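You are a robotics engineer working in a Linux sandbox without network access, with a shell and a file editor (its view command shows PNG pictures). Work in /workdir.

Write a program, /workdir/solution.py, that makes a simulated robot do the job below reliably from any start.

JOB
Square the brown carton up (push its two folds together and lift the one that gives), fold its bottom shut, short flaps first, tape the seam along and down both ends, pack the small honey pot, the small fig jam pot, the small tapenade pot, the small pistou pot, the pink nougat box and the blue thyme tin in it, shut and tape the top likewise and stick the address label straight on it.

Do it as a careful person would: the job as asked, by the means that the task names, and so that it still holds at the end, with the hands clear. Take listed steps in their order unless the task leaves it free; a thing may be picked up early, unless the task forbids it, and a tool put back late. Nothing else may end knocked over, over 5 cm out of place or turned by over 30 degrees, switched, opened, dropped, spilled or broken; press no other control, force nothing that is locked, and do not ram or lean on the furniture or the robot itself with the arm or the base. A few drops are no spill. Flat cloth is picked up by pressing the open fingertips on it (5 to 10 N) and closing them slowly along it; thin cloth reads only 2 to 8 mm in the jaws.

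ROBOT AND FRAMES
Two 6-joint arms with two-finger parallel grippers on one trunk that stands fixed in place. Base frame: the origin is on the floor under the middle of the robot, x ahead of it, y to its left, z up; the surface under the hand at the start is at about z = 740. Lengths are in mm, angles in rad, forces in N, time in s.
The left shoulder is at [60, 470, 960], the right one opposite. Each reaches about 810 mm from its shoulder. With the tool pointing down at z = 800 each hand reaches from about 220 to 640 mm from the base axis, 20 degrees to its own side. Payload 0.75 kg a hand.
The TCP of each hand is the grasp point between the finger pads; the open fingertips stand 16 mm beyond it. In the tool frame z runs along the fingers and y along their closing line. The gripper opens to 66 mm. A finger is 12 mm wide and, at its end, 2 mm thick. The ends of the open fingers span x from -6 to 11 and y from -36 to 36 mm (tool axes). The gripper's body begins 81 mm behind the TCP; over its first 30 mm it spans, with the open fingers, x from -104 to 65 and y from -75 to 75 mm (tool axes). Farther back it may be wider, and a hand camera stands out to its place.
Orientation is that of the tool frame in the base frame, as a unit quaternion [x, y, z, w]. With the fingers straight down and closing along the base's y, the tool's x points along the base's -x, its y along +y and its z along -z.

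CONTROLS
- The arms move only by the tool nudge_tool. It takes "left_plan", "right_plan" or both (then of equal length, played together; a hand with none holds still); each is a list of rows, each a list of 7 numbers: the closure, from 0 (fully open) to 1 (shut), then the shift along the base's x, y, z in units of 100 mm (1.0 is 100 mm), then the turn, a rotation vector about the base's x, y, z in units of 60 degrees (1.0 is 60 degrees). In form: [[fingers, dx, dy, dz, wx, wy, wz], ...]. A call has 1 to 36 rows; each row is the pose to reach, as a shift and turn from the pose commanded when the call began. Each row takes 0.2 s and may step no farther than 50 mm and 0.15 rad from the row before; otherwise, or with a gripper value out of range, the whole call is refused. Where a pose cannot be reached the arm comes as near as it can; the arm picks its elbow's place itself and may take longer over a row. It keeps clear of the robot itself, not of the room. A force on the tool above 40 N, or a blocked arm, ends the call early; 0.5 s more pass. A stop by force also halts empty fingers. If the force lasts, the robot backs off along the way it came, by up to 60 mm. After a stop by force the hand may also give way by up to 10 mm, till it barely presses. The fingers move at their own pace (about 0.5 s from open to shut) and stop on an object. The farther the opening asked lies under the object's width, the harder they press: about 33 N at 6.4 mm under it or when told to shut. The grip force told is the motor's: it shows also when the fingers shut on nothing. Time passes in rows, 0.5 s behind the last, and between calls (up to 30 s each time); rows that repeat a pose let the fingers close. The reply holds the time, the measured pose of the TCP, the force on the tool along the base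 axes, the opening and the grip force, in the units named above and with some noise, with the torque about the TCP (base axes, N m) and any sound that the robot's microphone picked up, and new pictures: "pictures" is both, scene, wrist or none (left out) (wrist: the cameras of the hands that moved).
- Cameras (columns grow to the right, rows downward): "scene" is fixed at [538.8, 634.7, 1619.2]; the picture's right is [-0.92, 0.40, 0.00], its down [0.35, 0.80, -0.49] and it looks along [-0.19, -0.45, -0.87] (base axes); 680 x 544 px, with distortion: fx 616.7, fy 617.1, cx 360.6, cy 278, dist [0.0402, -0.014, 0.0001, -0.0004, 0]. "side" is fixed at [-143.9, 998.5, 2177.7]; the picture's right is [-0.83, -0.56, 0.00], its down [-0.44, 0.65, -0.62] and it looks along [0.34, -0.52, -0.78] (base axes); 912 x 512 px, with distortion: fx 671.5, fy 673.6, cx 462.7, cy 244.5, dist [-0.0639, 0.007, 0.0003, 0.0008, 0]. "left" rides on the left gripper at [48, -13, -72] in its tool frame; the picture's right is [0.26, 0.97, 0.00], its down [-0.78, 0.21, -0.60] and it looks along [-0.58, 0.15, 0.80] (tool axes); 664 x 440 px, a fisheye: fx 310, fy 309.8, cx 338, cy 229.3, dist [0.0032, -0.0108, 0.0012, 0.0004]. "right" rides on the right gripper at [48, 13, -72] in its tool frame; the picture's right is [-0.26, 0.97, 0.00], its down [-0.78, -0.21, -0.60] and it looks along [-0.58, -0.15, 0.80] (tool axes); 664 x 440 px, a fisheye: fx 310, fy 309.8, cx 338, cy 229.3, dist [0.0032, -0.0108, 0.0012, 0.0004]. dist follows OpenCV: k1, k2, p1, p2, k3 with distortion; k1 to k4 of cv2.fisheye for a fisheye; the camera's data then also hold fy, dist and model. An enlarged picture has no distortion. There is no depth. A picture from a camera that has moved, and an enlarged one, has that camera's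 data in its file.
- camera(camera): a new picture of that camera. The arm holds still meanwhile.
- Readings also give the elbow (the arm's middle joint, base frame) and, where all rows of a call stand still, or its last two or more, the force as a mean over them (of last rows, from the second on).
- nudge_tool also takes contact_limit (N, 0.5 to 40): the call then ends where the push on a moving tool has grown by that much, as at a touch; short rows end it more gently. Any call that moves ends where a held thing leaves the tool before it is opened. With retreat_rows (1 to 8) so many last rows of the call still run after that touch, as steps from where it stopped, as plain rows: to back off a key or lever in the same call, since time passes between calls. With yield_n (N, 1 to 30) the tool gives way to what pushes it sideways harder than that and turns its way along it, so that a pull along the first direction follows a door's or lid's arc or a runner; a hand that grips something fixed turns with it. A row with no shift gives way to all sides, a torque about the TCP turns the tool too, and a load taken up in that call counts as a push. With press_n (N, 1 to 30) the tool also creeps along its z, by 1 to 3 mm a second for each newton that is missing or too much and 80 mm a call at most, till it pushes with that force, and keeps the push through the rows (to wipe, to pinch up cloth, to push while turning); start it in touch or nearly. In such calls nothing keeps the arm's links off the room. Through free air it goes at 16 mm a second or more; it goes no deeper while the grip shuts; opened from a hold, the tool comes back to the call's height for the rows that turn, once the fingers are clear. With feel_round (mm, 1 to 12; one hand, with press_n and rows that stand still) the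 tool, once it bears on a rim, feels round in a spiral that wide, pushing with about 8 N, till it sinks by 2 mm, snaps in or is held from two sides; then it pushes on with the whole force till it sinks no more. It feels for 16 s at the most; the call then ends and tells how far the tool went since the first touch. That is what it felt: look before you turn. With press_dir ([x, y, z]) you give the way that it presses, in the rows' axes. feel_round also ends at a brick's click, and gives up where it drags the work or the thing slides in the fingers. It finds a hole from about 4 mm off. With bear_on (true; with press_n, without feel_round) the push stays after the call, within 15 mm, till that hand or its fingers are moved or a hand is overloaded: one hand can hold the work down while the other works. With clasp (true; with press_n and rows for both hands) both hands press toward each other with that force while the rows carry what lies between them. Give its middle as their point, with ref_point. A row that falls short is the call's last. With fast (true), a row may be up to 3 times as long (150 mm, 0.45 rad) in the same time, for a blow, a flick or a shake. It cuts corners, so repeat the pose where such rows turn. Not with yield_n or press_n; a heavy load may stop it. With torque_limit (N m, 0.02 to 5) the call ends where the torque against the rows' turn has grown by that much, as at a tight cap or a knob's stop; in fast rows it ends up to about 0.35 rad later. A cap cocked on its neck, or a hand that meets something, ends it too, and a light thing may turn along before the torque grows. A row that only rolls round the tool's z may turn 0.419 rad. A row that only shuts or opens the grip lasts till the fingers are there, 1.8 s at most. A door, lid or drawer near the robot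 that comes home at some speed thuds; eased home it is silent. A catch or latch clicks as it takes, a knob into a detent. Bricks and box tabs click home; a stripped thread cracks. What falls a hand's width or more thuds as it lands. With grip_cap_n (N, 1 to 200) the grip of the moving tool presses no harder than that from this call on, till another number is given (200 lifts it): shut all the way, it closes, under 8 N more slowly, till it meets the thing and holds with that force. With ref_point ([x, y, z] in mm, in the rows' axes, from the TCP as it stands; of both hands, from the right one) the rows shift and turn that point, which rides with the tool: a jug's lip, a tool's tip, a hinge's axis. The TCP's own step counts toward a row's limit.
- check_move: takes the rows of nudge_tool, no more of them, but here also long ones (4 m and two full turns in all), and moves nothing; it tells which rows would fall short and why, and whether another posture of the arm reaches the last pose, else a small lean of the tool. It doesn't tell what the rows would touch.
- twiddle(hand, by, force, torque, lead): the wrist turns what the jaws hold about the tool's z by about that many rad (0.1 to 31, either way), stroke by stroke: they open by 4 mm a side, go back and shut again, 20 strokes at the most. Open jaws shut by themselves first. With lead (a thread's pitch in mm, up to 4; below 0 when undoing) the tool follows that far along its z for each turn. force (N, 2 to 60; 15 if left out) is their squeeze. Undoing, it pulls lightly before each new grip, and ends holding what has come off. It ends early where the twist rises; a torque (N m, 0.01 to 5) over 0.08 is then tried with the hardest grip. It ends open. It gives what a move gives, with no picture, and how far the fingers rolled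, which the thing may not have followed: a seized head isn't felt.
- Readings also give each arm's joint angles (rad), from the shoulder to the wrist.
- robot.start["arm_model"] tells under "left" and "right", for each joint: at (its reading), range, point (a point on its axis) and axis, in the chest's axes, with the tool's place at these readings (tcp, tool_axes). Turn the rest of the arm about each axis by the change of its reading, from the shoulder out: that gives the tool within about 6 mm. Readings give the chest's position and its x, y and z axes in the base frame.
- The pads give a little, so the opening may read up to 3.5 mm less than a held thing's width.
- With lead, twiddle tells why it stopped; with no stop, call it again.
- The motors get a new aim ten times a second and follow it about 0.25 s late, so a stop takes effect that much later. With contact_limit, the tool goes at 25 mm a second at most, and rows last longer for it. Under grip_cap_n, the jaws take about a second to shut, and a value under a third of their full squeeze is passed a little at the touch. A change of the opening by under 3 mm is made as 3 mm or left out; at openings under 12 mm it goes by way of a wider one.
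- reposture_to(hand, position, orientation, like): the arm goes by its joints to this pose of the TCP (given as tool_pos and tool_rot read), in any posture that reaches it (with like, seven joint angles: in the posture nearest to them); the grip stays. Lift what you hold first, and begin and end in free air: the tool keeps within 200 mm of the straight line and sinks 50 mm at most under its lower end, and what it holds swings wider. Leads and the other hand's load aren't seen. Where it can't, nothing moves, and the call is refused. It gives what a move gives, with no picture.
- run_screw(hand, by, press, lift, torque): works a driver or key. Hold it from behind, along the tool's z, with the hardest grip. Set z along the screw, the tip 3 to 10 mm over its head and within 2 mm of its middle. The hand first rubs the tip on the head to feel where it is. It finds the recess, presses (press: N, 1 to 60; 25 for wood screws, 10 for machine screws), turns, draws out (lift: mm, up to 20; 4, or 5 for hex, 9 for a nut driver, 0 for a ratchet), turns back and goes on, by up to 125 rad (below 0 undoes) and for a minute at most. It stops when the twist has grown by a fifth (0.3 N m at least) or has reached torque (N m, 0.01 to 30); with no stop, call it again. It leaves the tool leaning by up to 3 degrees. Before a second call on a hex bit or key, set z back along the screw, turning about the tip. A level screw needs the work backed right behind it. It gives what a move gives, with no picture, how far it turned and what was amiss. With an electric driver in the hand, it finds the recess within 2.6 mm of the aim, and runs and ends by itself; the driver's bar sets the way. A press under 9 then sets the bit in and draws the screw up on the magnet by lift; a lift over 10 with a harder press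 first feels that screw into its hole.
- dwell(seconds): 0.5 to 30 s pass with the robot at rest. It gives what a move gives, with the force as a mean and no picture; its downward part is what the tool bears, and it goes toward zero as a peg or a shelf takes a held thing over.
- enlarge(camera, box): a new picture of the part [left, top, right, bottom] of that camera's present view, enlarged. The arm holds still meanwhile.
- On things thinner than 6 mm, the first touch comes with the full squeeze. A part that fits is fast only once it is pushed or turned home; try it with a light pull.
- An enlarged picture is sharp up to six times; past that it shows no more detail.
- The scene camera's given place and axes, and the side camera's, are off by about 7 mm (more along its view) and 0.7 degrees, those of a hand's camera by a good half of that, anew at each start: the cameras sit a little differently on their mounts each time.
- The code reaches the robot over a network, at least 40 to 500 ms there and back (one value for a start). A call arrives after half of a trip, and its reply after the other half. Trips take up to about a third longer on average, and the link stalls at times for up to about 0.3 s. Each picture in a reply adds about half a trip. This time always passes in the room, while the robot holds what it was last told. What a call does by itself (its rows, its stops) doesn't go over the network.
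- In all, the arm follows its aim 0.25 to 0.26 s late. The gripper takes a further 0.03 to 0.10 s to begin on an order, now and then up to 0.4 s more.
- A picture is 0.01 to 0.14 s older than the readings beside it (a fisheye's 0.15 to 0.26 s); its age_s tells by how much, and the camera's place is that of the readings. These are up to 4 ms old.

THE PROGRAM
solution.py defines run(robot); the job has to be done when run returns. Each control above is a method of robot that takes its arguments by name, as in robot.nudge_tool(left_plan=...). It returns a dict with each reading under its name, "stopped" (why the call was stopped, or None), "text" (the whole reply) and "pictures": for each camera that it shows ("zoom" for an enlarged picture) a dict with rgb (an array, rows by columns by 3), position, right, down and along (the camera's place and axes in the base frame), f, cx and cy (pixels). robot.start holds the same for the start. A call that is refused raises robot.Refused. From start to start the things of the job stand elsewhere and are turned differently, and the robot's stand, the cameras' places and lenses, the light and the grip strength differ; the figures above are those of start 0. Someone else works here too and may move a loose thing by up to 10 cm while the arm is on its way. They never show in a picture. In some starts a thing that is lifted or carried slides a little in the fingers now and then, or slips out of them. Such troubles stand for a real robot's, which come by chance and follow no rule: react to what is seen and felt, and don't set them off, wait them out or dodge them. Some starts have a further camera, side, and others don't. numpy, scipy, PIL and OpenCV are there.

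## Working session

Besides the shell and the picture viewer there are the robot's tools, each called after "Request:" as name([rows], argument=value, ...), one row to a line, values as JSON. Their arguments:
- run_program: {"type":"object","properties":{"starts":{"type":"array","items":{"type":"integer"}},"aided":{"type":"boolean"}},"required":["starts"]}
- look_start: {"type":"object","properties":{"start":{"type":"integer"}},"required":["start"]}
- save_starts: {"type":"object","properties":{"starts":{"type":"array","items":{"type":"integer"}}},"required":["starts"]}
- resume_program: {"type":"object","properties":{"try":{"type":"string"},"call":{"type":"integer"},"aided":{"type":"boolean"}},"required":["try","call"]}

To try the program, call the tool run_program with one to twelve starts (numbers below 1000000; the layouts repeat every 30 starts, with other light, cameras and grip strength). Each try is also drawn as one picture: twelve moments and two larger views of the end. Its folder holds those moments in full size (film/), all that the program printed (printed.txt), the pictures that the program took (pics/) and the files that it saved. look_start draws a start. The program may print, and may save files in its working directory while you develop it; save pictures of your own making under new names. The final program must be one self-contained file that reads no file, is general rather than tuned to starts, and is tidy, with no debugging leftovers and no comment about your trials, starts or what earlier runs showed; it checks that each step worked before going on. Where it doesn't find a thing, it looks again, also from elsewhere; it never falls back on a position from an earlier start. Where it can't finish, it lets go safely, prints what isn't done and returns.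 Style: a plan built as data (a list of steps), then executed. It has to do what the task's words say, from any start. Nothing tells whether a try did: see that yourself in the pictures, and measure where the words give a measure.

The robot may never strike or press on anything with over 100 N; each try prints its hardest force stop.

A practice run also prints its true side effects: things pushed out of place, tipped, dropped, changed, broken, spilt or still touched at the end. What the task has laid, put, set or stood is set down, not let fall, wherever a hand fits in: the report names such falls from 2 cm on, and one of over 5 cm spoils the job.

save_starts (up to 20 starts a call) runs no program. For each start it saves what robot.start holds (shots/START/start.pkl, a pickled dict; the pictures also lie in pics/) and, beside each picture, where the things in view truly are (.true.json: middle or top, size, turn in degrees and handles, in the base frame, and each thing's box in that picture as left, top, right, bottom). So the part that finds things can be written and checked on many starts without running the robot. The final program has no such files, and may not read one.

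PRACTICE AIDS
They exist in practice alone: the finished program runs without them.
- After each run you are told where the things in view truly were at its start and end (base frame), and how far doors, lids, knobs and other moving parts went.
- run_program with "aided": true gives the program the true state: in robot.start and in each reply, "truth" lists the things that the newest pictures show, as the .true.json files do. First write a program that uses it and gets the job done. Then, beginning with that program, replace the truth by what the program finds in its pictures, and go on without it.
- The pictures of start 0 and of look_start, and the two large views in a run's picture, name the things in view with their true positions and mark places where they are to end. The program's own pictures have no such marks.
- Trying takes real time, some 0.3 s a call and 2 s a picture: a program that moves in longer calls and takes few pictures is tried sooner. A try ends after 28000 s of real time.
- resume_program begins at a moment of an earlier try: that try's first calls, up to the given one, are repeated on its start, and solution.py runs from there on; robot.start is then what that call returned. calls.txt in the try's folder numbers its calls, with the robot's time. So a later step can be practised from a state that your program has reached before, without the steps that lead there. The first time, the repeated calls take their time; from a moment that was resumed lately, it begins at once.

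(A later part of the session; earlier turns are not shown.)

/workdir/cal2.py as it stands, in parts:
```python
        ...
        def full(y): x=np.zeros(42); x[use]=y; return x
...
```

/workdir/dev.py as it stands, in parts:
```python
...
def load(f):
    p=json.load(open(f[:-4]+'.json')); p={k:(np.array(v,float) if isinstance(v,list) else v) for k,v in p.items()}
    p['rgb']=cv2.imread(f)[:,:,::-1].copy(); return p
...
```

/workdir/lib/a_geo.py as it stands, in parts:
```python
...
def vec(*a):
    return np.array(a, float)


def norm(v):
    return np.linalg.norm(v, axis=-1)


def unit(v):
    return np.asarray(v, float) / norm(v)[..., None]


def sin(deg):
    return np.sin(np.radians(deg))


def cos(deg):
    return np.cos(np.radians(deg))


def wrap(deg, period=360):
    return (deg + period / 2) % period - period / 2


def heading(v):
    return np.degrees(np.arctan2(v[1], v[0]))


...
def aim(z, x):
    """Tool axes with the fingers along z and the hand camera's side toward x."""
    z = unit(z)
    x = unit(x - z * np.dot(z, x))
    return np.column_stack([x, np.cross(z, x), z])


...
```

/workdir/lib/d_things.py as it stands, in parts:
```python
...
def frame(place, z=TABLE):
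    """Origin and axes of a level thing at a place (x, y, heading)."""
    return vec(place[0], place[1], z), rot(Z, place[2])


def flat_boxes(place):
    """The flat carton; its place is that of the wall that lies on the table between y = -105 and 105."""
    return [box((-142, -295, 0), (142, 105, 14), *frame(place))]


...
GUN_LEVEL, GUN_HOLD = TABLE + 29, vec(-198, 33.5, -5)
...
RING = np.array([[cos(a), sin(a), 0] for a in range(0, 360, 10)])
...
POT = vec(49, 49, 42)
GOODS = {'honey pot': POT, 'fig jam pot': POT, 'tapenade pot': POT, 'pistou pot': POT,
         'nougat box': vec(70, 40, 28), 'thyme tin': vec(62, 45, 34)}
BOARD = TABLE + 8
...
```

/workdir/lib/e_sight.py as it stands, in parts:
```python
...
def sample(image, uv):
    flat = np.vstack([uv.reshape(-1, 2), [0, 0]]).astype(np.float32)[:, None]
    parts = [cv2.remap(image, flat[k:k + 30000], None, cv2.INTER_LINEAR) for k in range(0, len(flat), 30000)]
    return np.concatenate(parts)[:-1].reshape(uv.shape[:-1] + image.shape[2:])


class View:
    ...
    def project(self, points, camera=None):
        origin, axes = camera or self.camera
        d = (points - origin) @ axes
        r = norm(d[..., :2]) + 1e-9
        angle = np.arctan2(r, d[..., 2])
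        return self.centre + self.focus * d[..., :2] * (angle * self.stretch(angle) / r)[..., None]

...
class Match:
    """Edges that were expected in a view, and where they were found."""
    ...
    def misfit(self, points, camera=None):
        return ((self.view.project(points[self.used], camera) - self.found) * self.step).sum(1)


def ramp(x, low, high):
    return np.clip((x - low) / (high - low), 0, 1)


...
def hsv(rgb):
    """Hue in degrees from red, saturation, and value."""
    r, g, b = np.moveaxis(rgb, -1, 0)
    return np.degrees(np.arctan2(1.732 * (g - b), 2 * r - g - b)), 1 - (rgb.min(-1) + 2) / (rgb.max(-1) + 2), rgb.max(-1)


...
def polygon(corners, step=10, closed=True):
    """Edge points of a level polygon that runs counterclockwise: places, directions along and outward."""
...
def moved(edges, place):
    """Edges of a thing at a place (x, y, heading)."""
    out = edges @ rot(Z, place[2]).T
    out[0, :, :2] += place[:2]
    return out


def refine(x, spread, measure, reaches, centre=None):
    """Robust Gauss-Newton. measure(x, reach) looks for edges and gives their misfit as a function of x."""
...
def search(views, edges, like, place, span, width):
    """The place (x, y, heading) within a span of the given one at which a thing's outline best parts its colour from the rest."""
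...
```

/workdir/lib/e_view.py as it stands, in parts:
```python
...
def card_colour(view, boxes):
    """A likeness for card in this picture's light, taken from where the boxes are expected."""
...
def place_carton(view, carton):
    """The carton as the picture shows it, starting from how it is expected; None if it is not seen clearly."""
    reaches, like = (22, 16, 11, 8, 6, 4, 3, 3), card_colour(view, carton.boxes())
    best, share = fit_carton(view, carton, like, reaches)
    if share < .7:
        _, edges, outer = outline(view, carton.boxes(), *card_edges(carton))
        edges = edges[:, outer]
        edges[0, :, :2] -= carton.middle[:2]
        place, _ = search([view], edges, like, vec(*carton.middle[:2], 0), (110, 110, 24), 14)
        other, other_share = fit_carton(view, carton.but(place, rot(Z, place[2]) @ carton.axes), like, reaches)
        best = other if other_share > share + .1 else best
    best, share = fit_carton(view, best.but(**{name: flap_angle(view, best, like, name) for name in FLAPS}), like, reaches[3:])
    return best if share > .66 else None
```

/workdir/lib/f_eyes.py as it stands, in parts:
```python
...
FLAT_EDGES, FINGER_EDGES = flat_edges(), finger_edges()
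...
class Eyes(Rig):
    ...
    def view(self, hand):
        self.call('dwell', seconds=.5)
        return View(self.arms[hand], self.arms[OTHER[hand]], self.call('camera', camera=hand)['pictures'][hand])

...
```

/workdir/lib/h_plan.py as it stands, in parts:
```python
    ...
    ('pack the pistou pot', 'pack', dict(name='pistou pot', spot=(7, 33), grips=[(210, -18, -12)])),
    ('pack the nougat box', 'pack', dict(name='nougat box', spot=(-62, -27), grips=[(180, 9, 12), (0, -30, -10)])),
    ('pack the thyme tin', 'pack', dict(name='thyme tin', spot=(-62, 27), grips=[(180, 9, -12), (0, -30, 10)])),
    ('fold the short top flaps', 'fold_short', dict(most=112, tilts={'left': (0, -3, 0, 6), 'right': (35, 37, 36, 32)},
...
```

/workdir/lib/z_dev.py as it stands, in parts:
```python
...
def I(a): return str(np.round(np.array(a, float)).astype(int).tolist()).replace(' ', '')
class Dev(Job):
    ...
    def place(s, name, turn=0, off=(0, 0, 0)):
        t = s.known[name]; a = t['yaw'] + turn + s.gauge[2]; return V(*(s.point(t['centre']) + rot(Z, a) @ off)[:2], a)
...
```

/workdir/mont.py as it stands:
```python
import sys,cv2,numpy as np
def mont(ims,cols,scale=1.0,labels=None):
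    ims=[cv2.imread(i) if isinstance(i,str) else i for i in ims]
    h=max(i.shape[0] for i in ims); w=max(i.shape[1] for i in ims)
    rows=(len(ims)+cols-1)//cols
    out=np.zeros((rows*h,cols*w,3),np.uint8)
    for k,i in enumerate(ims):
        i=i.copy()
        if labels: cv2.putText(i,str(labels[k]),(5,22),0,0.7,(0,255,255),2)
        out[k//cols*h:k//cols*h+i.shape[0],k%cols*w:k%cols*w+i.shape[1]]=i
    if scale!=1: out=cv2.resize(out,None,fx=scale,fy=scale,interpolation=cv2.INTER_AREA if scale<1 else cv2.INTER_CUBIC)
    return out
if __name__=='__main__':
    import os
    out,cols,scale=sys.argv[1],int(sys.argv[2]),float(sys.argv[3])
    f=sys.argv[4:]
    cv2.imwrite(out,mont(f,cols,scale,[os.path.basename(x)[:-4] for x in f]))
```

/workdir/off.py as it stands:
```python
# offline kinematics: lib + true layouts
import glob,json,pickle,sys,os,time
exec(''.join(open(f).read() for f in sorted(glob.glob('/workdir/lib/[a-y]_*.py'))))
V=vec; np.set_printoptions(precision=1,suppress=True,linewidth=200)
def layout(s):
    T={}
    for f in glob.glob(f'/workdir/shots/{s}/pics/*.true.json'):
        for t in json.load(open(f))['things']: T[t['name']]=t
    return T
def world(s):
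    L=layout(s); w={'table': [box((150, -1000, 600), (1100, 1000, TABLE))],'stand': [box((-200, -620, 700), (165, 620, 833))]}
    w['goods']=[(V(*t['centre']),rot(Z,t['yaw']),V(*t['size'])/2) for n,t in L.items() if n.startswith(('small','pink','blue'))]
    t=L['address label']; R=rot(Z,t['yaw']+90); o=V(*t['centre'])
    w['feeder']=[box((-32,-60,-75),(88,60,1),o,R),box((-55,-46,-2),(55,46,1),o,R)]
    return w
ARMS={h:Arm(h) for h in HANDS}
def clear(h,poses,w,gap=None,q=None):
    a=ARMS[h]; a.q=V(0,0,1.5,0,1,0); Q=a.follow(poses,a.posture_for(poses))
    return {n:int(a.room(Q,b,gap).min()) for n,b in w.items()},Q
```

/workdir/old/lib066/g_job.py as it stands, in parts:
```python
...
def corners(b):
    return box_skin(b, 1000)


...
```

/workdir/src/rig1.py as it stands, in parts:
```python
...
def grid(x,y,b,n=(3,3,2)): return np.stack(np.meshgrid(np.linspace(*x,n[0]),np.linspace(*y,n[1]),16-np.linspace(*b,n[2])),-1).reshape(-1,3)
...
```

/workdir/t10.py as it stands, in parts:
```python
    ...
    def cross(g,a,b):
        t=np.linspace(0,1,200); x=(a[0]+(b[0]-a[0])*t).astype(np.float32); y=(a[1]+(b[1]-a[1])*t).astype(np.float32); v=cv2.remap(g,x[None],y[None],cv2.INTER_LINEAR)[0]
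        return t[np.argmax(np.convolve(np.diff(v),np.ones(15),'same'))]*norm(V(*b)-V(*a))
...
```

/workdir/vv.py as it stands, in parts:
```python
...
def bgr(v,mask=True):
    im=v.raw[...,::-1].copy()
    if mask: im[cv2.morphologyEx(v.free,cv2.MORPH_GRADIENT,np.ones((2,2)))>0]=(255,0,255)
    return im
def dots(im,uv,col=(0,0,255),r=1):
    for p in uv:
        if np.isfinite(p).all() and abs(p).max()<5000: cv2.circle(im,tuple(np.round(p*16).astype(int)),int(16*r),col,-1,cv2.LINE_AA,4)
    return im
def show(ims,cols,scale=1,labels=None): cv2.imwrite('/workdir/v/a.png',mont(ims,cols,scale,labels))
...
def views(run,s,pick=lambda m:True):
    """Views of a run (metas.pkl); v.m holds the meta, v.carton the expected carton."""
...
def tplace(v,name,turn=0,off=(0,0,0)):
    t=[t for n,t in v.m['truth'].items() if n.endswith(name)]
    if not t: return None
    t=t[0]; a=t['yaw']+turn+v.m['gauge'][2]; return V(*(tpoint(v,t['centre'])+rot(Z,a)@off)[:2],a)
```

View /workdir/v/a.png

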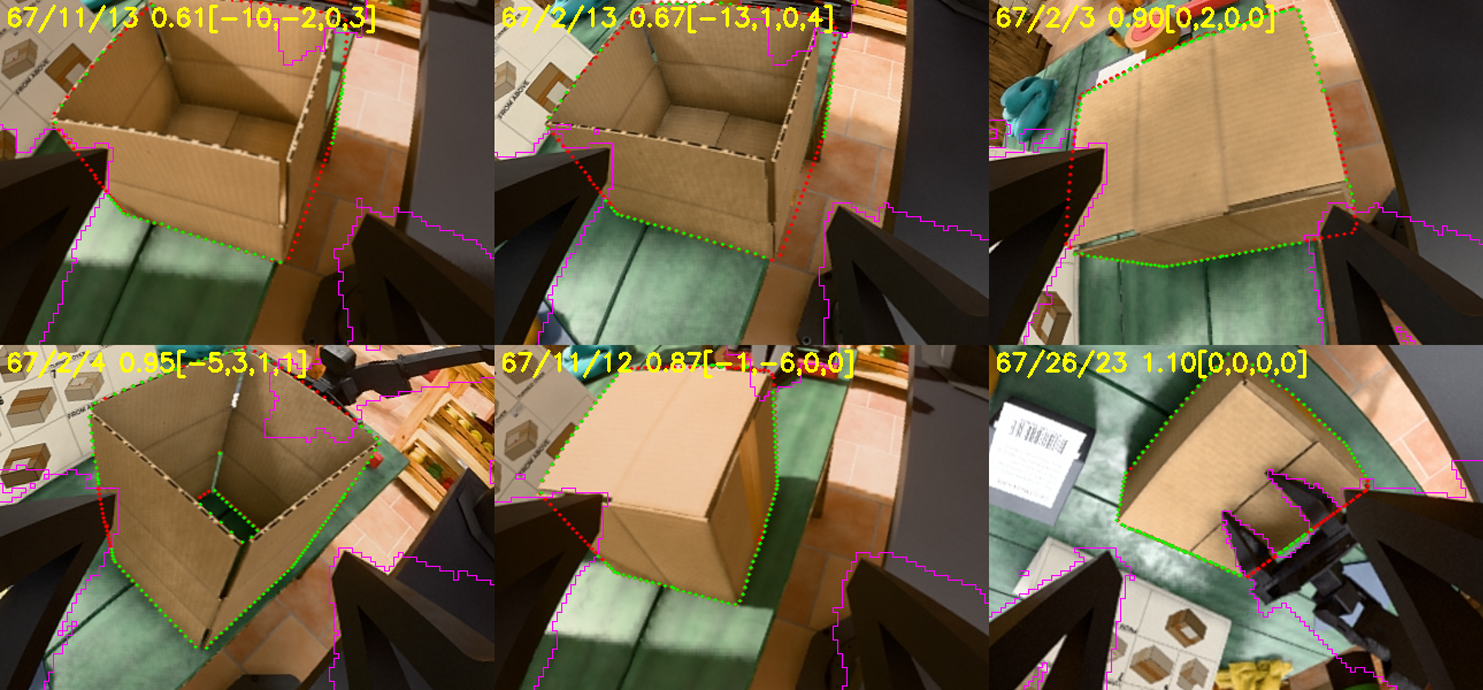

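```bash
cd /workdir && sed -i 's/return best if share > .66 else None/return best if share > .74 else None/; s/    if share < .7:/    if share < .74:/' lib/e_view.py && cat > t37.py <<'P'
from vv import *
ims=[];labs=[]
for s in (1,2,7,11,14,20,24,26):
    vs=views(67,s,lambda m:m['tag']=='gun')
    for v in vs[:3] if s in (1,7,11,20) else vs[1:2]:
        im=bgr(v,False); p=tplace(v,'red tape gun',0,(141.5,-50.5,0))
        if p is not None:
            o,A=frame(p,GUN_LEVEL); dots(im,v.project(o+(RING*55+vec(-107,58,25))@A.T),(255,0,0),1); dots(im,v.project(o+polygon([(-295,21,16),(-167,21,16),(-167,46,16),(-295,46,16)])[0]@A.T),(255,255,0),1)
        ims.append(im[:330,60:620]); labs.append(v.name)
show(ims,4,.68,labs)
P
python3 t37.py
```

```text
(no output)
```

View /workdir/v/a.png

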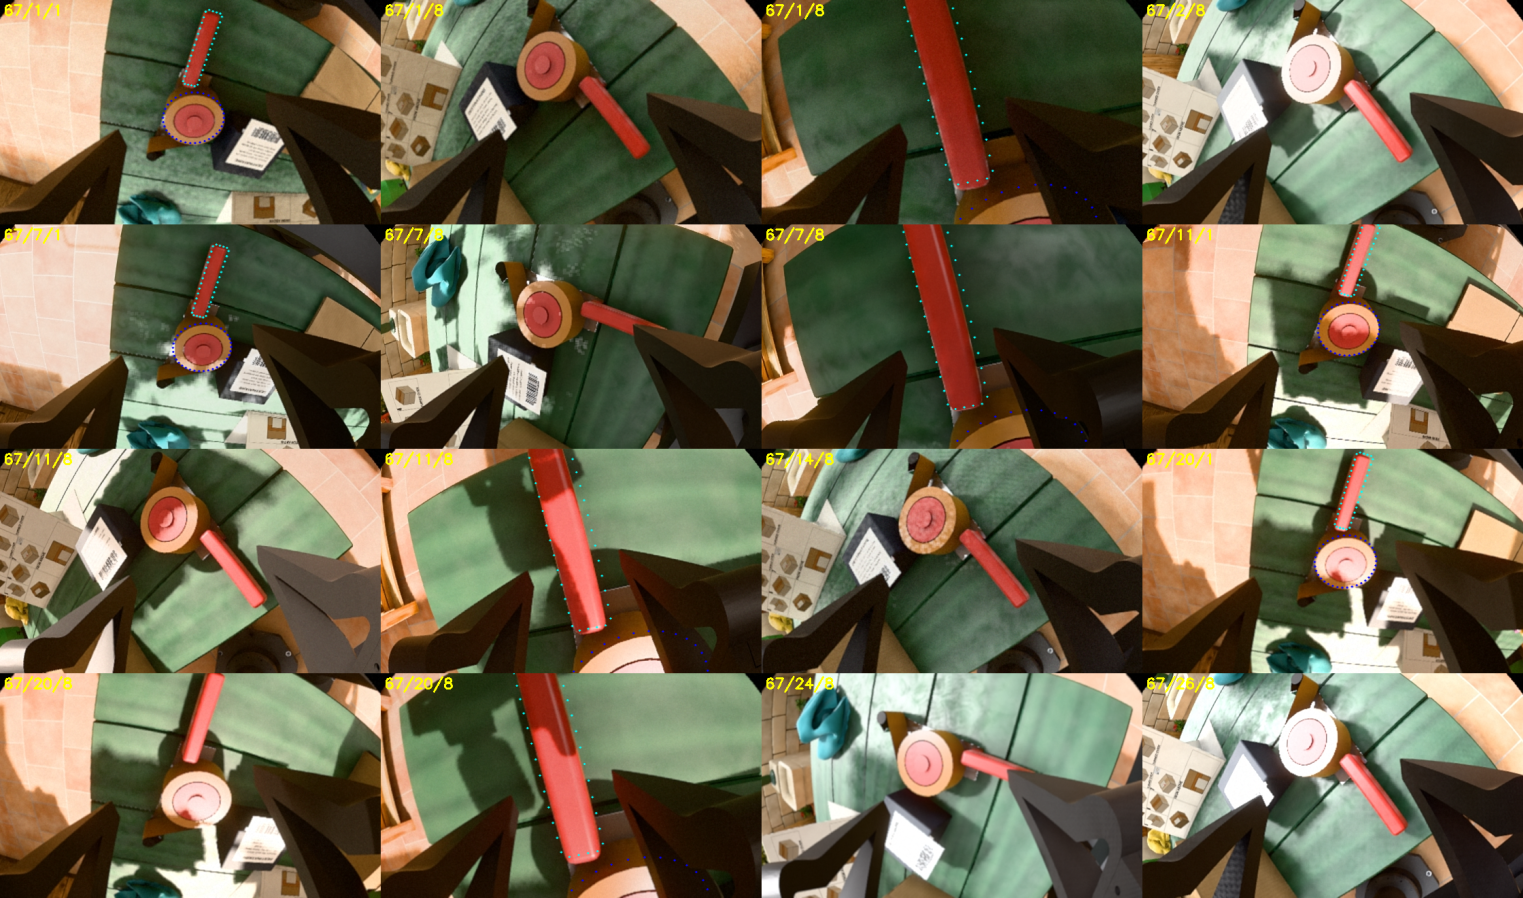

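```bash
cd /workdir && cat > t38.py <<'P'
from vv import *
ims=[];labs=[]
for s,ks in ((1,(0,1,2,3)),(7,(0,4,5,6)),(11,(7,8,9,10)),(20,(0,11,12,14)),(26,(13,15,17,18))):
    vs=views(67,s,lambda m:m['tag']=='good')
    for k in ks:
        v=vs[k]; ims.append(bgr(v,False)[:300,110:570]); labs.append(v.name+' '+v.m['asked'][0][1][:6])
show(ims,4,.8,labs)
P
python3 t38.py
```

```text
(no output)
```

View /workdir/v/a.png

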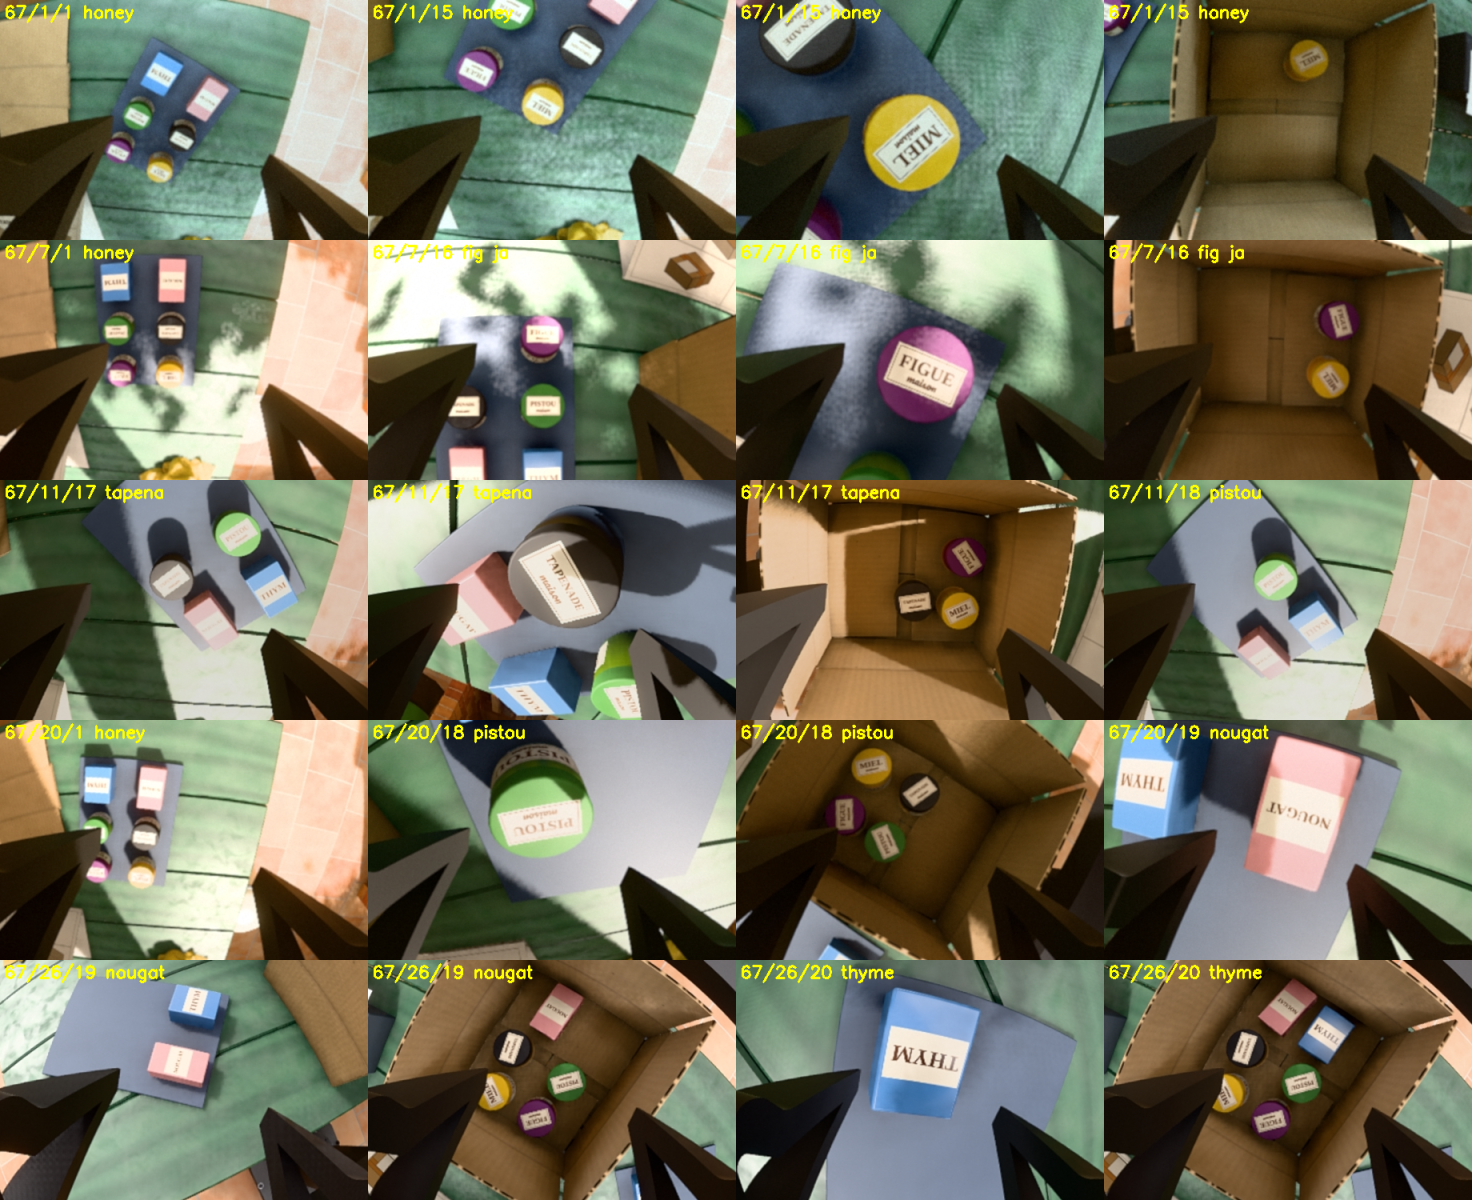

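```bash
cd /workdir && cat > t39.py <<'P'
from vv import *
def tgood(v,n):
    t=[t for k,t in v.m['truth'].items() if k.endswith(n)]
    if not t: return None
    t=t[0]; p=tplace(v,n,90*(t['size'][0]<t['size'][1]-3)); return p,t['centre'][2]-GOODS[n][2]/2,t
def rect(v,p,z,half=45,k=3):
    o,A=frame(p,z); g=np.arange(-half,half,1/k); G=np.stack(np.meshgrid(g,-g,0),-1)[:,:,0]; return sample(v.rgb,v.project(o+G@A.T))
if __name__=='__main__':
  ims=[]
  for s in (7,26,20):
    for v in views(67,s,lambda m:m['tag']=='good' and m['asked'][0][3]==12):
        n=v.m['asked'][0][1]; r=tgood(v,n)
        if r is None or norm(r[0][:2]-v.m['asked'][0][2][:2])>12: continue
        im=np.uint8(rect(v,r[0],r[1]+GOODS[n][2],40))[...,::-1].copy(); im[::30,::30]=(0,0,255); im[120,::3]=0; im[::3,120]=0; ims.append(im)
  show(ims[:18],6,1)
P
python3 t39.py
```

```text
(no output)
```

View /workdir/v/a.png

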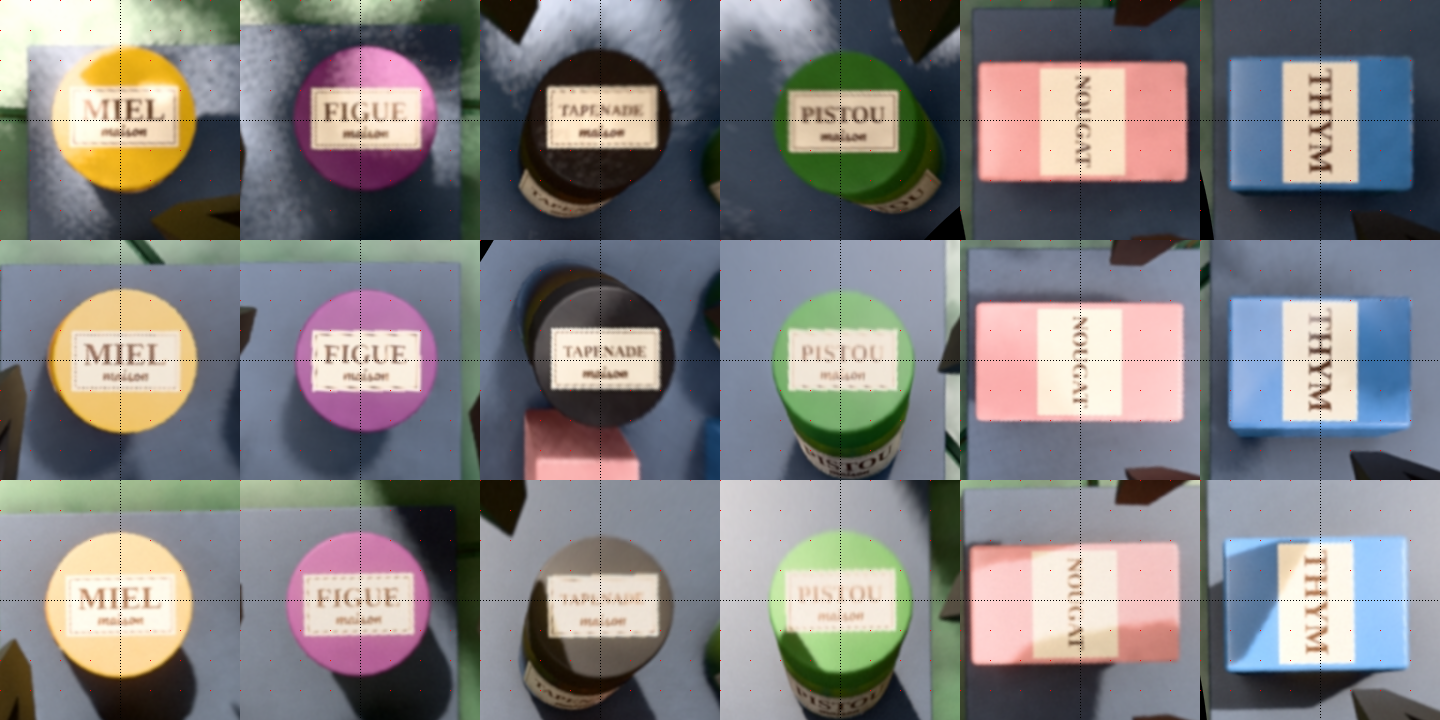

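```bash
cd /workdir && cat > t40.py <<'P'
from t39 import *
import collections
TAG={n:(18.5,10.5) for n in GOODS}; TAG['nougat box']=(14,18); TAG['thyme tin']=(12.5,20)
S=collections.defaultdict(list); g=np.arange(-45,45,1.); x,y=np.meshgrid(g,-g); GV=[]
for d in sorted(glob.glob('runs/06[4567]_start*')):
    run,s=int(d[5:8]),int(d.split('start')[1])
    for v in views(run,s,lambda m:m['h']=='left' and m['tag'].split(' ')[0] in('good','packed','survey')):
        T={}
        for n in GOODS:
            r=tgood(v,n)
            if r is None: continue
            z=r[1]+GOODS[n][2]; o,A=frame(r[0],z); uv=v.project(o+polygon([(-30,-25,0),(30,-25,0),(30,25,0),(-30,25,0)])[0]@A.T); T[n]=(r[0],r[1],float(sample(v.free,uv).mean()))
            if T[n][2]<.99: continue
            im=rect(v,r[0],z,45,1); lab=(abs(x)<TAG[n][0]-2.5)&(abs(y)<TAG[n][1]-2.5); top=np.hypot(x,y)<21.5 if GOODS[n] is POT else (abs(x)<GOODS[n][0]/2-3)&(abs(y)<GOODS[n][1]/2-3); ring=top&~((abs(x)<TAG[n][0]+2.5)&(abs(y)<TAG[n][1]+2.5))
            L=np.log(im+12); S[n].append(np.r_[L[ring].mean(0)-L[lab].mean(0),r[1]<746])
        GV.append((run,s,v.n,T))
pickle.dump(GV,open('gv.pkl','wb'))
import matplotlib; matplotlib.use('Agg'); import matplotlib.pyplot as P
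f,ax=P.subplots(1,2,figsize=(13,6))
for n,c in zip(GOODS,('gold','purple','k','g','hotpink','b')):
    a=np.array(S[n]); u=a[:,0]-a[:,1]; w=(a[:,0]+a[:,1])/2-a[:,2]; l=a[:,:3].mean(1); ax[0].scatter(u,w,c=c,s=8); ax[1].scatter(np.hypot(u,w),l,c=c,s=8); print(n,len(a),np.round(np.median(a[:,:3],0)*100))
ax[0].grid(); ax[1].grid(); P.tight_layout(); P.savefig('v/a.png',dpi=90)
P
python3 t40.py
```

```text
Traceback (most recent call last):
  File "/workdir/t40.py", line 18, in <module>
    import matplotlib; matplotlib.use('Agg'); import matplotlib.pyplot as P
    ^^^^^^^^^^^^^^^^^
ModuleNotFoundError: No module named 'matplotlib'
```

View /workdir/v/a.png

```text
The path /workdir/v/a.png does not exist. Please provide a valid path.
```

```bash
cd /workdir && python3 - <<'P'
s=open('t40.py').read(); s=s[:s.index('import matplotlib')]+'''im=np.full((560,1200,3),255,np.uint8); im[:,300]=200; im[280,:600]=200; im[100,600:]=200; im[:,620]=200
for n,c in zip(GOODS,((0,190,230),(150,0,150),(0,0,0),(0,150,0),(150,120,255),(255,60,0))):
    a=np.array(S[n]); u=a[:,0]-a[:,1]; w=(a[:,0]+a[:,1])/2-a[:,2]; l=a[:,:3].mean(1); dots(im,np.c_[300+u*220,280-w*170],c,2); dots(im,np.c_[620+np.hypot(u,w)*300,100-l*250],c,2); print(n,len(a),np.round(np.median(a[:,:3],0)*100),'ang',I(np.percentile(np.degrees(np.arctan2(w,u)),[0,2,50,98,100])),'chroma',I(100*np.percentile(np.hypot(u,w),[0,2,50,98,100])),'l',I(100*np.percentile(l,[0,2,50,98,100])))
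cv2.imwrite('v/a.png',im)
'''; open('t40.py','w').write(s)
P
python3 t40.py
```

```text
honey pot 75 [   2.   -7. -141.] ang [-120,-17,85,93,96] chroma [0,0,139,183,185] l [-66,-64,-49,0,0]
fig jam pot 83 [ -51. -100.  -43.] ang [-155,-98,-31,-23,-22] chroma [0,1,62,117,120] l [-102,-99,-64,1,3]
tapenade pot 87 [-116. -124. -123.] ang [-112,-109,14,70,79] chroma [0,0,7,40,47] l [-176,-168,-121,0,1]
pistou pot 91 [-83. -34. -83.] ang [-100,64,150,160,176] chroma [0,0,52,85,92] l [-111,-107,-68,-1,0]
nougat box 89 [  0. -18. -13.] ang [-79,4,11,33,54] chroma [2,5,19,43,49] l [-42,-38,-10,0,20]
thyme tin 89 [-53. -22.   9.] ang [-131,-129,-124,-115,-67] chroma [0,8,55,86,91] l [-67,-58,-22,1,37]
```

View /workdir/v/a.png

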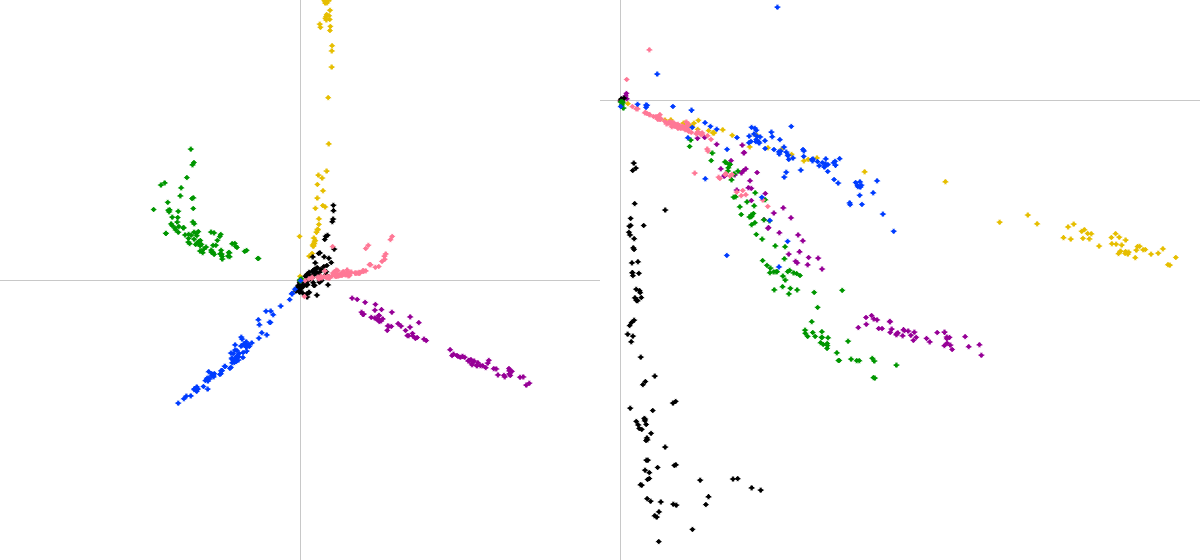

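```bash
cd /workdir && cat >> lib/e_view.py <<'P'


# ---------------------------------------------------------------- the flat carton and the tape gun in a picture

def fit_edges(view, edges, like, place, span, width):
    """A thing's place near the given one, from its edges as a function of the place; None if too few of them are found."""
    def measure(x, reach):
        own = edges(x)
        matches.append(Match(view, moved(own, x), like, reach))
        return lambda x: matches[-1].misfit(moved(own, x)[0])

    matches = []
    found, _ = search([view], edges(place), like, place, span, width)
    found = refine(found, vec(15, 15, 8), measure, (16, 12, 8, 6, 4, 3, 3))
    fit_edges.share = matches[-1].share, matches[-1].count
    return found if matches[-1].share > .5 and matches[-1].count > 25 else None


def place_flat(view, place):
    return fit_edges(view, lambda _: FLAT_EDGES, card_colour(view, flat_boxes(place)), place, (110, 110, 30), 14)


def contour(eye, corners):
    """The edge points of a convex body's outline as seen from an eye."""
    middle = corners.mean(0)
    seen = (corners - eye) @ aim(middle - eye, X + Y)
    hull = corners[cv2.convexHull(np.float32(1000 * seen[:, :2] / seen[:, 2:]), returnPoints=False)[:, 0]]
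    parts = []
    for a, b in zip(hull, np.roll(hull, -1, 0)):
        count = round(norm(b - a) / 5)
        for p in a + np.outer((np.arange(count) + .5) / max(count, 1), b - a):
            out = unit(np.cross(p - eye, b - a))
            parts.append([p, unit(b - a), out * np.sign(out @ (p - middle))])
    return np.stack(parts, 1)


def red(rgb):
    hue, saturation, value = hsv(rgb)
    return ramp(abs(hue + 2), 22, 14) * ramp(saturation, .08, .2) * ramp(value, 25, 45)


GUN_RED = [np.array([(x, 33.5 + y * a, GUN_LEVEL + z * b) for x in (-295, -167) for y, z in ((12.5, 9), (10.5, 14), (5.5, 16))
                     for a in (-1, 1) for b in (-1, 1)]), RING * 38 + vec(-107, 58, GUN_LEVEL + 26)]


def place_gun(view, place, span):
    """The gun's place, from its red handle and hub."""
    def edges(place):
        origin, axes = frame(place, 0)
        return np.concatenate([contour((view.camera[0] - origin) @ axes, part) for part in GUN_RED], 1)

    return fit_edges(view, edges, red, place, span, 7)


# ---------------------------------------------------------------- labels, and the goods by their labels

def colours(rgb):
    """Red against green, yellow against blue and, counting less, brightness; a change of light only shifts these."""
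    return np.log(rgb + 12) @ np.float32([[1, .5, .2], [-1, .5, .2], [0, -1, .2]])


def fit_label(view, place, level, span, half, ground, contrast):
    """Search a level plane for a white rectangle on a ground whose colour differs from it by this contrast.
    Gives the best place (x, y, heading) and how well that correlates."""
    size, contrast = norm(vec(*half)) + 18, np.float32(unit(contrast))
    for pixel, step in ((size / 20, 9), (size / 70, 1.5)):
        r, n = int(size / pixel), int(span[0] / pixel)
        x, y = np.meshgrid(*[np.arange(-n - r, n + r + 1) * pixel] * 2)
        uv = view.project(np.stack([x + place[0], y + place[1], 0 * x + level], -1))
        blur = pixel * view.focus[0] / norm(view.camera[0] - vec(*place[:2], level)) / 2
        rgb = cv2.morphologyEx(sample(cv2.GaussianBlur(view.rgb, (0, 0), blur), uv), cv2.MORPH_CLOSE, np.ones((int(size / 15 / pixel) * 2 + 1,) * 2))
        free, image = sample(view.free, uv), colours(rgb)
        layers = [free * layer for layer in (1, image @ contrast, (image ** 2).sum(-1), *np.moveaxis(image, -1, 0))]
        x, y, fits = x[n:n + 2 * r + 1, n:n + 2 * r + 1], y[n:n + 2 * r + 1, n:n + 2 * r + 1], []
        for turn in place[2] + np.arange(-span[2], span[2] + .1, step):
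            u, v = x * cos(turn) + y * sin(turn), y * cos(turn) - x * sin(turn)
            label = np.float32(ramp(np.maximum(abs(u) - half[0], abs(v) - half[1]), pixel, -pixel))
            mask = np.maximum(label, np.float32(ramp(ground(u, v), pixel, -pixel)))
            area, total, squares, *sums = (cv2.matchTemplate(layer, mask, cv2.TM_CCORR) for layer in layers)
            inner, inner_total = (cv2.matchTemplate(layer, label, cv2.TM_CCORR) for layer in layers[:2])
            area = area + 1
            spread = np.maximum(squares - sum(s * s for s in sums) / area, 0) + area * .02 ** 2
            score = (total * inner / area - inner_total) / np.sqrt(spread * np.maximum(inner - inner ** 2 / area, 1)) * np.sqrt(area / mask.sum())
            row, column = np.unravel_index(score.argmax(), score.shape)
            fits.append((score[row, column], place[0] + (column - n) * pixel, place[1] + (row - n) * pixel, turn))
        score, *place = max(fits)
        span = 2 * pixel, 2 * pixel, 9
    return vec(*place), score


LID_CONTRAST = {'honey pot': (9, 138, -29), 'fig jam pot': (49, -32, -38), 'tapenade pot': (7, 3, -73), 'pistou pot': (-49, 25, -40),
                'nougat box': (18, 4, -6), 'thyme tin': (-31, -47, -13)}
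LID_LABEL = {'nougat box': (14, 18), 'thyme tin': (12.5, 20)}


def place_good(view, name, place, span, foot):
    """The place of one of the goods that stands at this height; a pot has no heading."""
    size = GOODS[name]

    def top(x, y):
        return np.hypot(x, y) - 22.5 if size is POT else np.maximum(abs(x) - size[0] / 2, abs(y) - size[1] / 2) + 1.5

    found, score = fit_label(view, vec(*place[:2], 0), foot + size[2], (span, span, 90), LID_LABEL.get(name, (18.5, 10.5)), top, LID_CONTRAST[name])
    place_good.score = score
    return found * [1, 1, size is not POT] if score > .0 else None
P
cat > t41.py <<'P'
from t39 import *
GV=pickle.load(open('gv.pkl','rb')); part=int(sys.argv[1]); R=[]; t0=time.time(); rng=np.random.default_rng(1)
keys=sorted({g[:2] for g in GV})[part::2]
for run,s in keys:
    G={g[2]:g[3] for g in GV if g[:2]==(run,s)}
    for v in views(run,s,lambda m:m['h']=='left' and m['tag'].split(' ')[0] in('good','packed','survey')):
        T=G[v.n]; a=v.m.get('asked',[None])[0]
        if a and a[3]==12: jobs=[(a[1],a[2],12,BOARD,'hover')]
        elif a and a[3]==30: jobs=[(a[1],a[2],30,a[4],'in')]
        elif v.tag.startswith('packed'): continue
        else:
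            on=[t[0] for t in T.values() if t[1]>746]
            if not on: continue
            c=a[2] if a else np.mean(on,0); jobs=[(n,c,230,BOARD,'wide') for n in GOODS]
        for n,p,span,foot,kind in jobs:
            f=place_good(v,n,p,span,foot); t=T.get(n); there=t is not None and abs(t[1]-foot)<4 and (abs(t[0][:2]-p[:2])<=span).all()
            e=np.r_[f[:2]-t[0][:2],wrap(f[2]-t[0][2],180)*(GOODS[n] is not POT)] if t is not None and f is not None else np.full(3,999.)
            R.append((v.name,v.n,n,kind,there,t[2] if t else 0,place_good.score,e,f))
pickle.dump(R,open(f'/tmp/R{part}.pkl','wb')); print(time.time()-t0,len(R))
P
cat > t42.py <<'P'
from off import *
R=sum([pickle.load(open(f'/tmp/R{k}.pkl','rb')) for k in (0,1)],[]); I=lambda a:np.round(a).astype(int).tolist()
for kind in('wide','hover','in'):
    for n in GOODS:
        r=[x for x in R if x[3]==kind and x[2]==n]; ok=[x for x in r if norm(x[7][:2])<14]; bad=[x for x in r if norm(x[7][:2])>=14]; E=np.array([x[7] for x in ok])
        print(kind,n,len(ok),'score',I(100*np.percentile([x[6] for x in ok],[0,10,50])),'rms',np.sqrt((E**2).mean(0)),'max',abs(E).max(0),'| wrong',len(bad),sorted([int(100*x[6]) for x in bad])[-4:],'missed',[(x[0],round(x[5],1)) for x in bad if x[4] and x[5]>.8])
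P
export OMP_NUM_THREADS=1; python3 t41.py 0 & python3 t41.py 1; wait; python3 t42.py
```

```text
90.96441555023193 279
108.49113726615906 330
wide honey pot 25 score [77, 78, 85] rms [1.1 0.8 0. ] max [1.9 1.9 0. ] | wrong 62 [66, 66, 70, 71] missed [('67/2/15', 1.0), ('67/11/1', 1.0), ('67/11/15', 1.0), ('67/20/1', 1.0), ('67/7/1', 1.0), ('67/7/15', 1.0), ('67/24/1', 1.0)]
wide fig jam pot 44 score [67, 78, 89] rms [1.3 1.  0. ] max [3. 2. 0.] | wrong 43 [55, 56, 56, 56] missed [('67/26/20', 0.8), ('66/6/18', 1.0), ('67/14/19', 1.0)]
wide tapenade pot 51 score [54, 84, 89] rms [1.7 1.6 0. ] max [8.7 9.8 0. ] | wrong 36 [59, 60, 70, 71] missed [('67/11/1', 1.0), ('67/11/15', 1.0), ('67/11/16', 1.0), ('67/11/17', 1.0), ('66/6/20', 0.9)]
wide pistou pot 64 score [59, 81, 90] rms [1.3 0.9 0. ] max [3.2 2.  0. ] | wrong 23 [52, 52, 53, 53] missed [('67/26/20', 1.0), ('66/6/20', 1.0), ('67/14/19', 1.0), ('67/24/19', 1.0)]
wide nougat box 46 score [52, 78, 85] rms [ 1.4  1.  12.2] max [ 2.9  2.1 82.5] | wrong 41 [56, 57, 58, 60] missed [('65/24/15', 1.0), ('66/12/1', 1.0), ('66/12/17', 1.0), ('67/2/1', 1.0), ('67/11/1', 1.0), ('67/11/15', 0.8), ('67/11/17', 1.0), ('67/11/18', 1.0), ('67/20/1', 1.0), ('67/20/16', 0.8), ('67/26/19', 1.0), ('64/18/1', 1.0), ('67/14/15', 1.0), ('67/14/16', 1.0), ('67/24/15', 1.0), ('67/24/16', 1.0), ('67/24/17', 1.0)]
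wide thyme tin 68 score [70, 79, 92] rms [1.3 0.9 0.7] max [3.  2.1 1.5] | wrong 19 [61, 62, 63, 67] missed [('67/2/1', 1.0), ('67/2/16', 1.0), ('67/11/1', 1.0), ('64/18/1', 1.0), ('65/18/1', 1.0)]
hover honey pot 8 score [53, 57, 81] rms [1.3 1.2 0. ] max [2. 2. 0.] | wrong 0 [] missed []
hover fig jam pot 8 score [79, 85, 92] rms [1.3 1.4 0. ] max [2. 2. 0.] | wrong 0 [] missed []
hover tapenade pot 7 score [67, 74, 87] rms [1.1 1.2 0. ] max [2. 2. 0.] | wrong 0 [] missed []
hover pistou pot 7 score [79, 79, 89] rms [1.3 1.2 0. ] max [2.5 2.  0. ] | wrong 0 [] missed []
hover nougat box 7 score [62, 75, 86] rms [1.3 1.1 0.7] max [2.  2.  1.5] | wrong 0 [] missed []
hover thyme tin 7 score [81, 82, 87] rms [1.1 1.  0.7] max [2.1 2.1 1.5] | wrong 0 [] missed []
in honey pot 8 score [90, 91, 92] rms [0.8 1.1 0. ] max [1.5 1.5 0. ] | wrong 0 [] missed []
in fig jam pot 7 score [87, 88, 90] rms [0.7 0.9 0. ] max [1.1 1.4 0. ] | wrong 0 [] missed []
in tapenade pot 7 score [84, 85, 88] rms [0.6 0.7 0. ] max [1.  1.1 0. ] | wrong 0 [] missed []
in pistou pot 7 score [82, 82, 86] rms [0.7 1.1 0. ] max [1.7 1.9 0. ] | wrong 0 [] missed []
in nougat box 7 score [62, 63, 70] rms [1.1 1.3 1.1] max [1.7 2.7 2. ] | wrong 0 [] missed []
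in thyme tin 7 score [61, 66, 71] rms [0.5 1.1 0.6] max [1.2 1.8 1. ] | wrong 0 [] missed []
```

```bash
cd /workdir && cat > t43.py <<'P'
from t39 import *
R=sum([pickle.load(open(f'/tmp/R{k}.pkl','rb')) for k in (0,1)],[]); GV={(g[0],g[1],g[2]):g[3] for g in pickle.load(open('gv.pkl','rb'))}; ims=[]; labs=[]
bad=[x for x in R if norm(x[7][:2])>=14 or abs(x[7][2])>5]; bad.sort(key=lambda x:-x[6]-.08*(x[4] and x[5]>.8))
for x in bad[:int(sys.argv[1])]+sorted([x for x in R if norm(x[7][:2])<14],key=lambda x:x[6])[:int(sys.argv[2])]:
    run,s,step=map(int,x[0].split('/')); M=pickle.load(open('runs/%03d_start%d/metas.pkl'%(run,s),'rb')); v=[v for v in views(run,s,lambda m:m['step']==step and m['h']=='left') if v.n==x[1]][0]; t=GV[run,s,x[1]].get(x[2]); z=(BOARD if x[3]!='in' else t[1])+GOODS[x[2]][2]
    a=np.uint8(rect(v,x[8],z,50,1.2)); b=np.uint8(rect(v,t[0],z,50,1.2)) if t else 0*a; ims.append(np.hstack([a,b])[...,::-1].copy()); labs.append('%s %s %d'%(x[0],x[2][:3],100*x[6]))
show(ims,6,1,labs)
P
python3 t43.py 24 12
```

```text
(no output)
```

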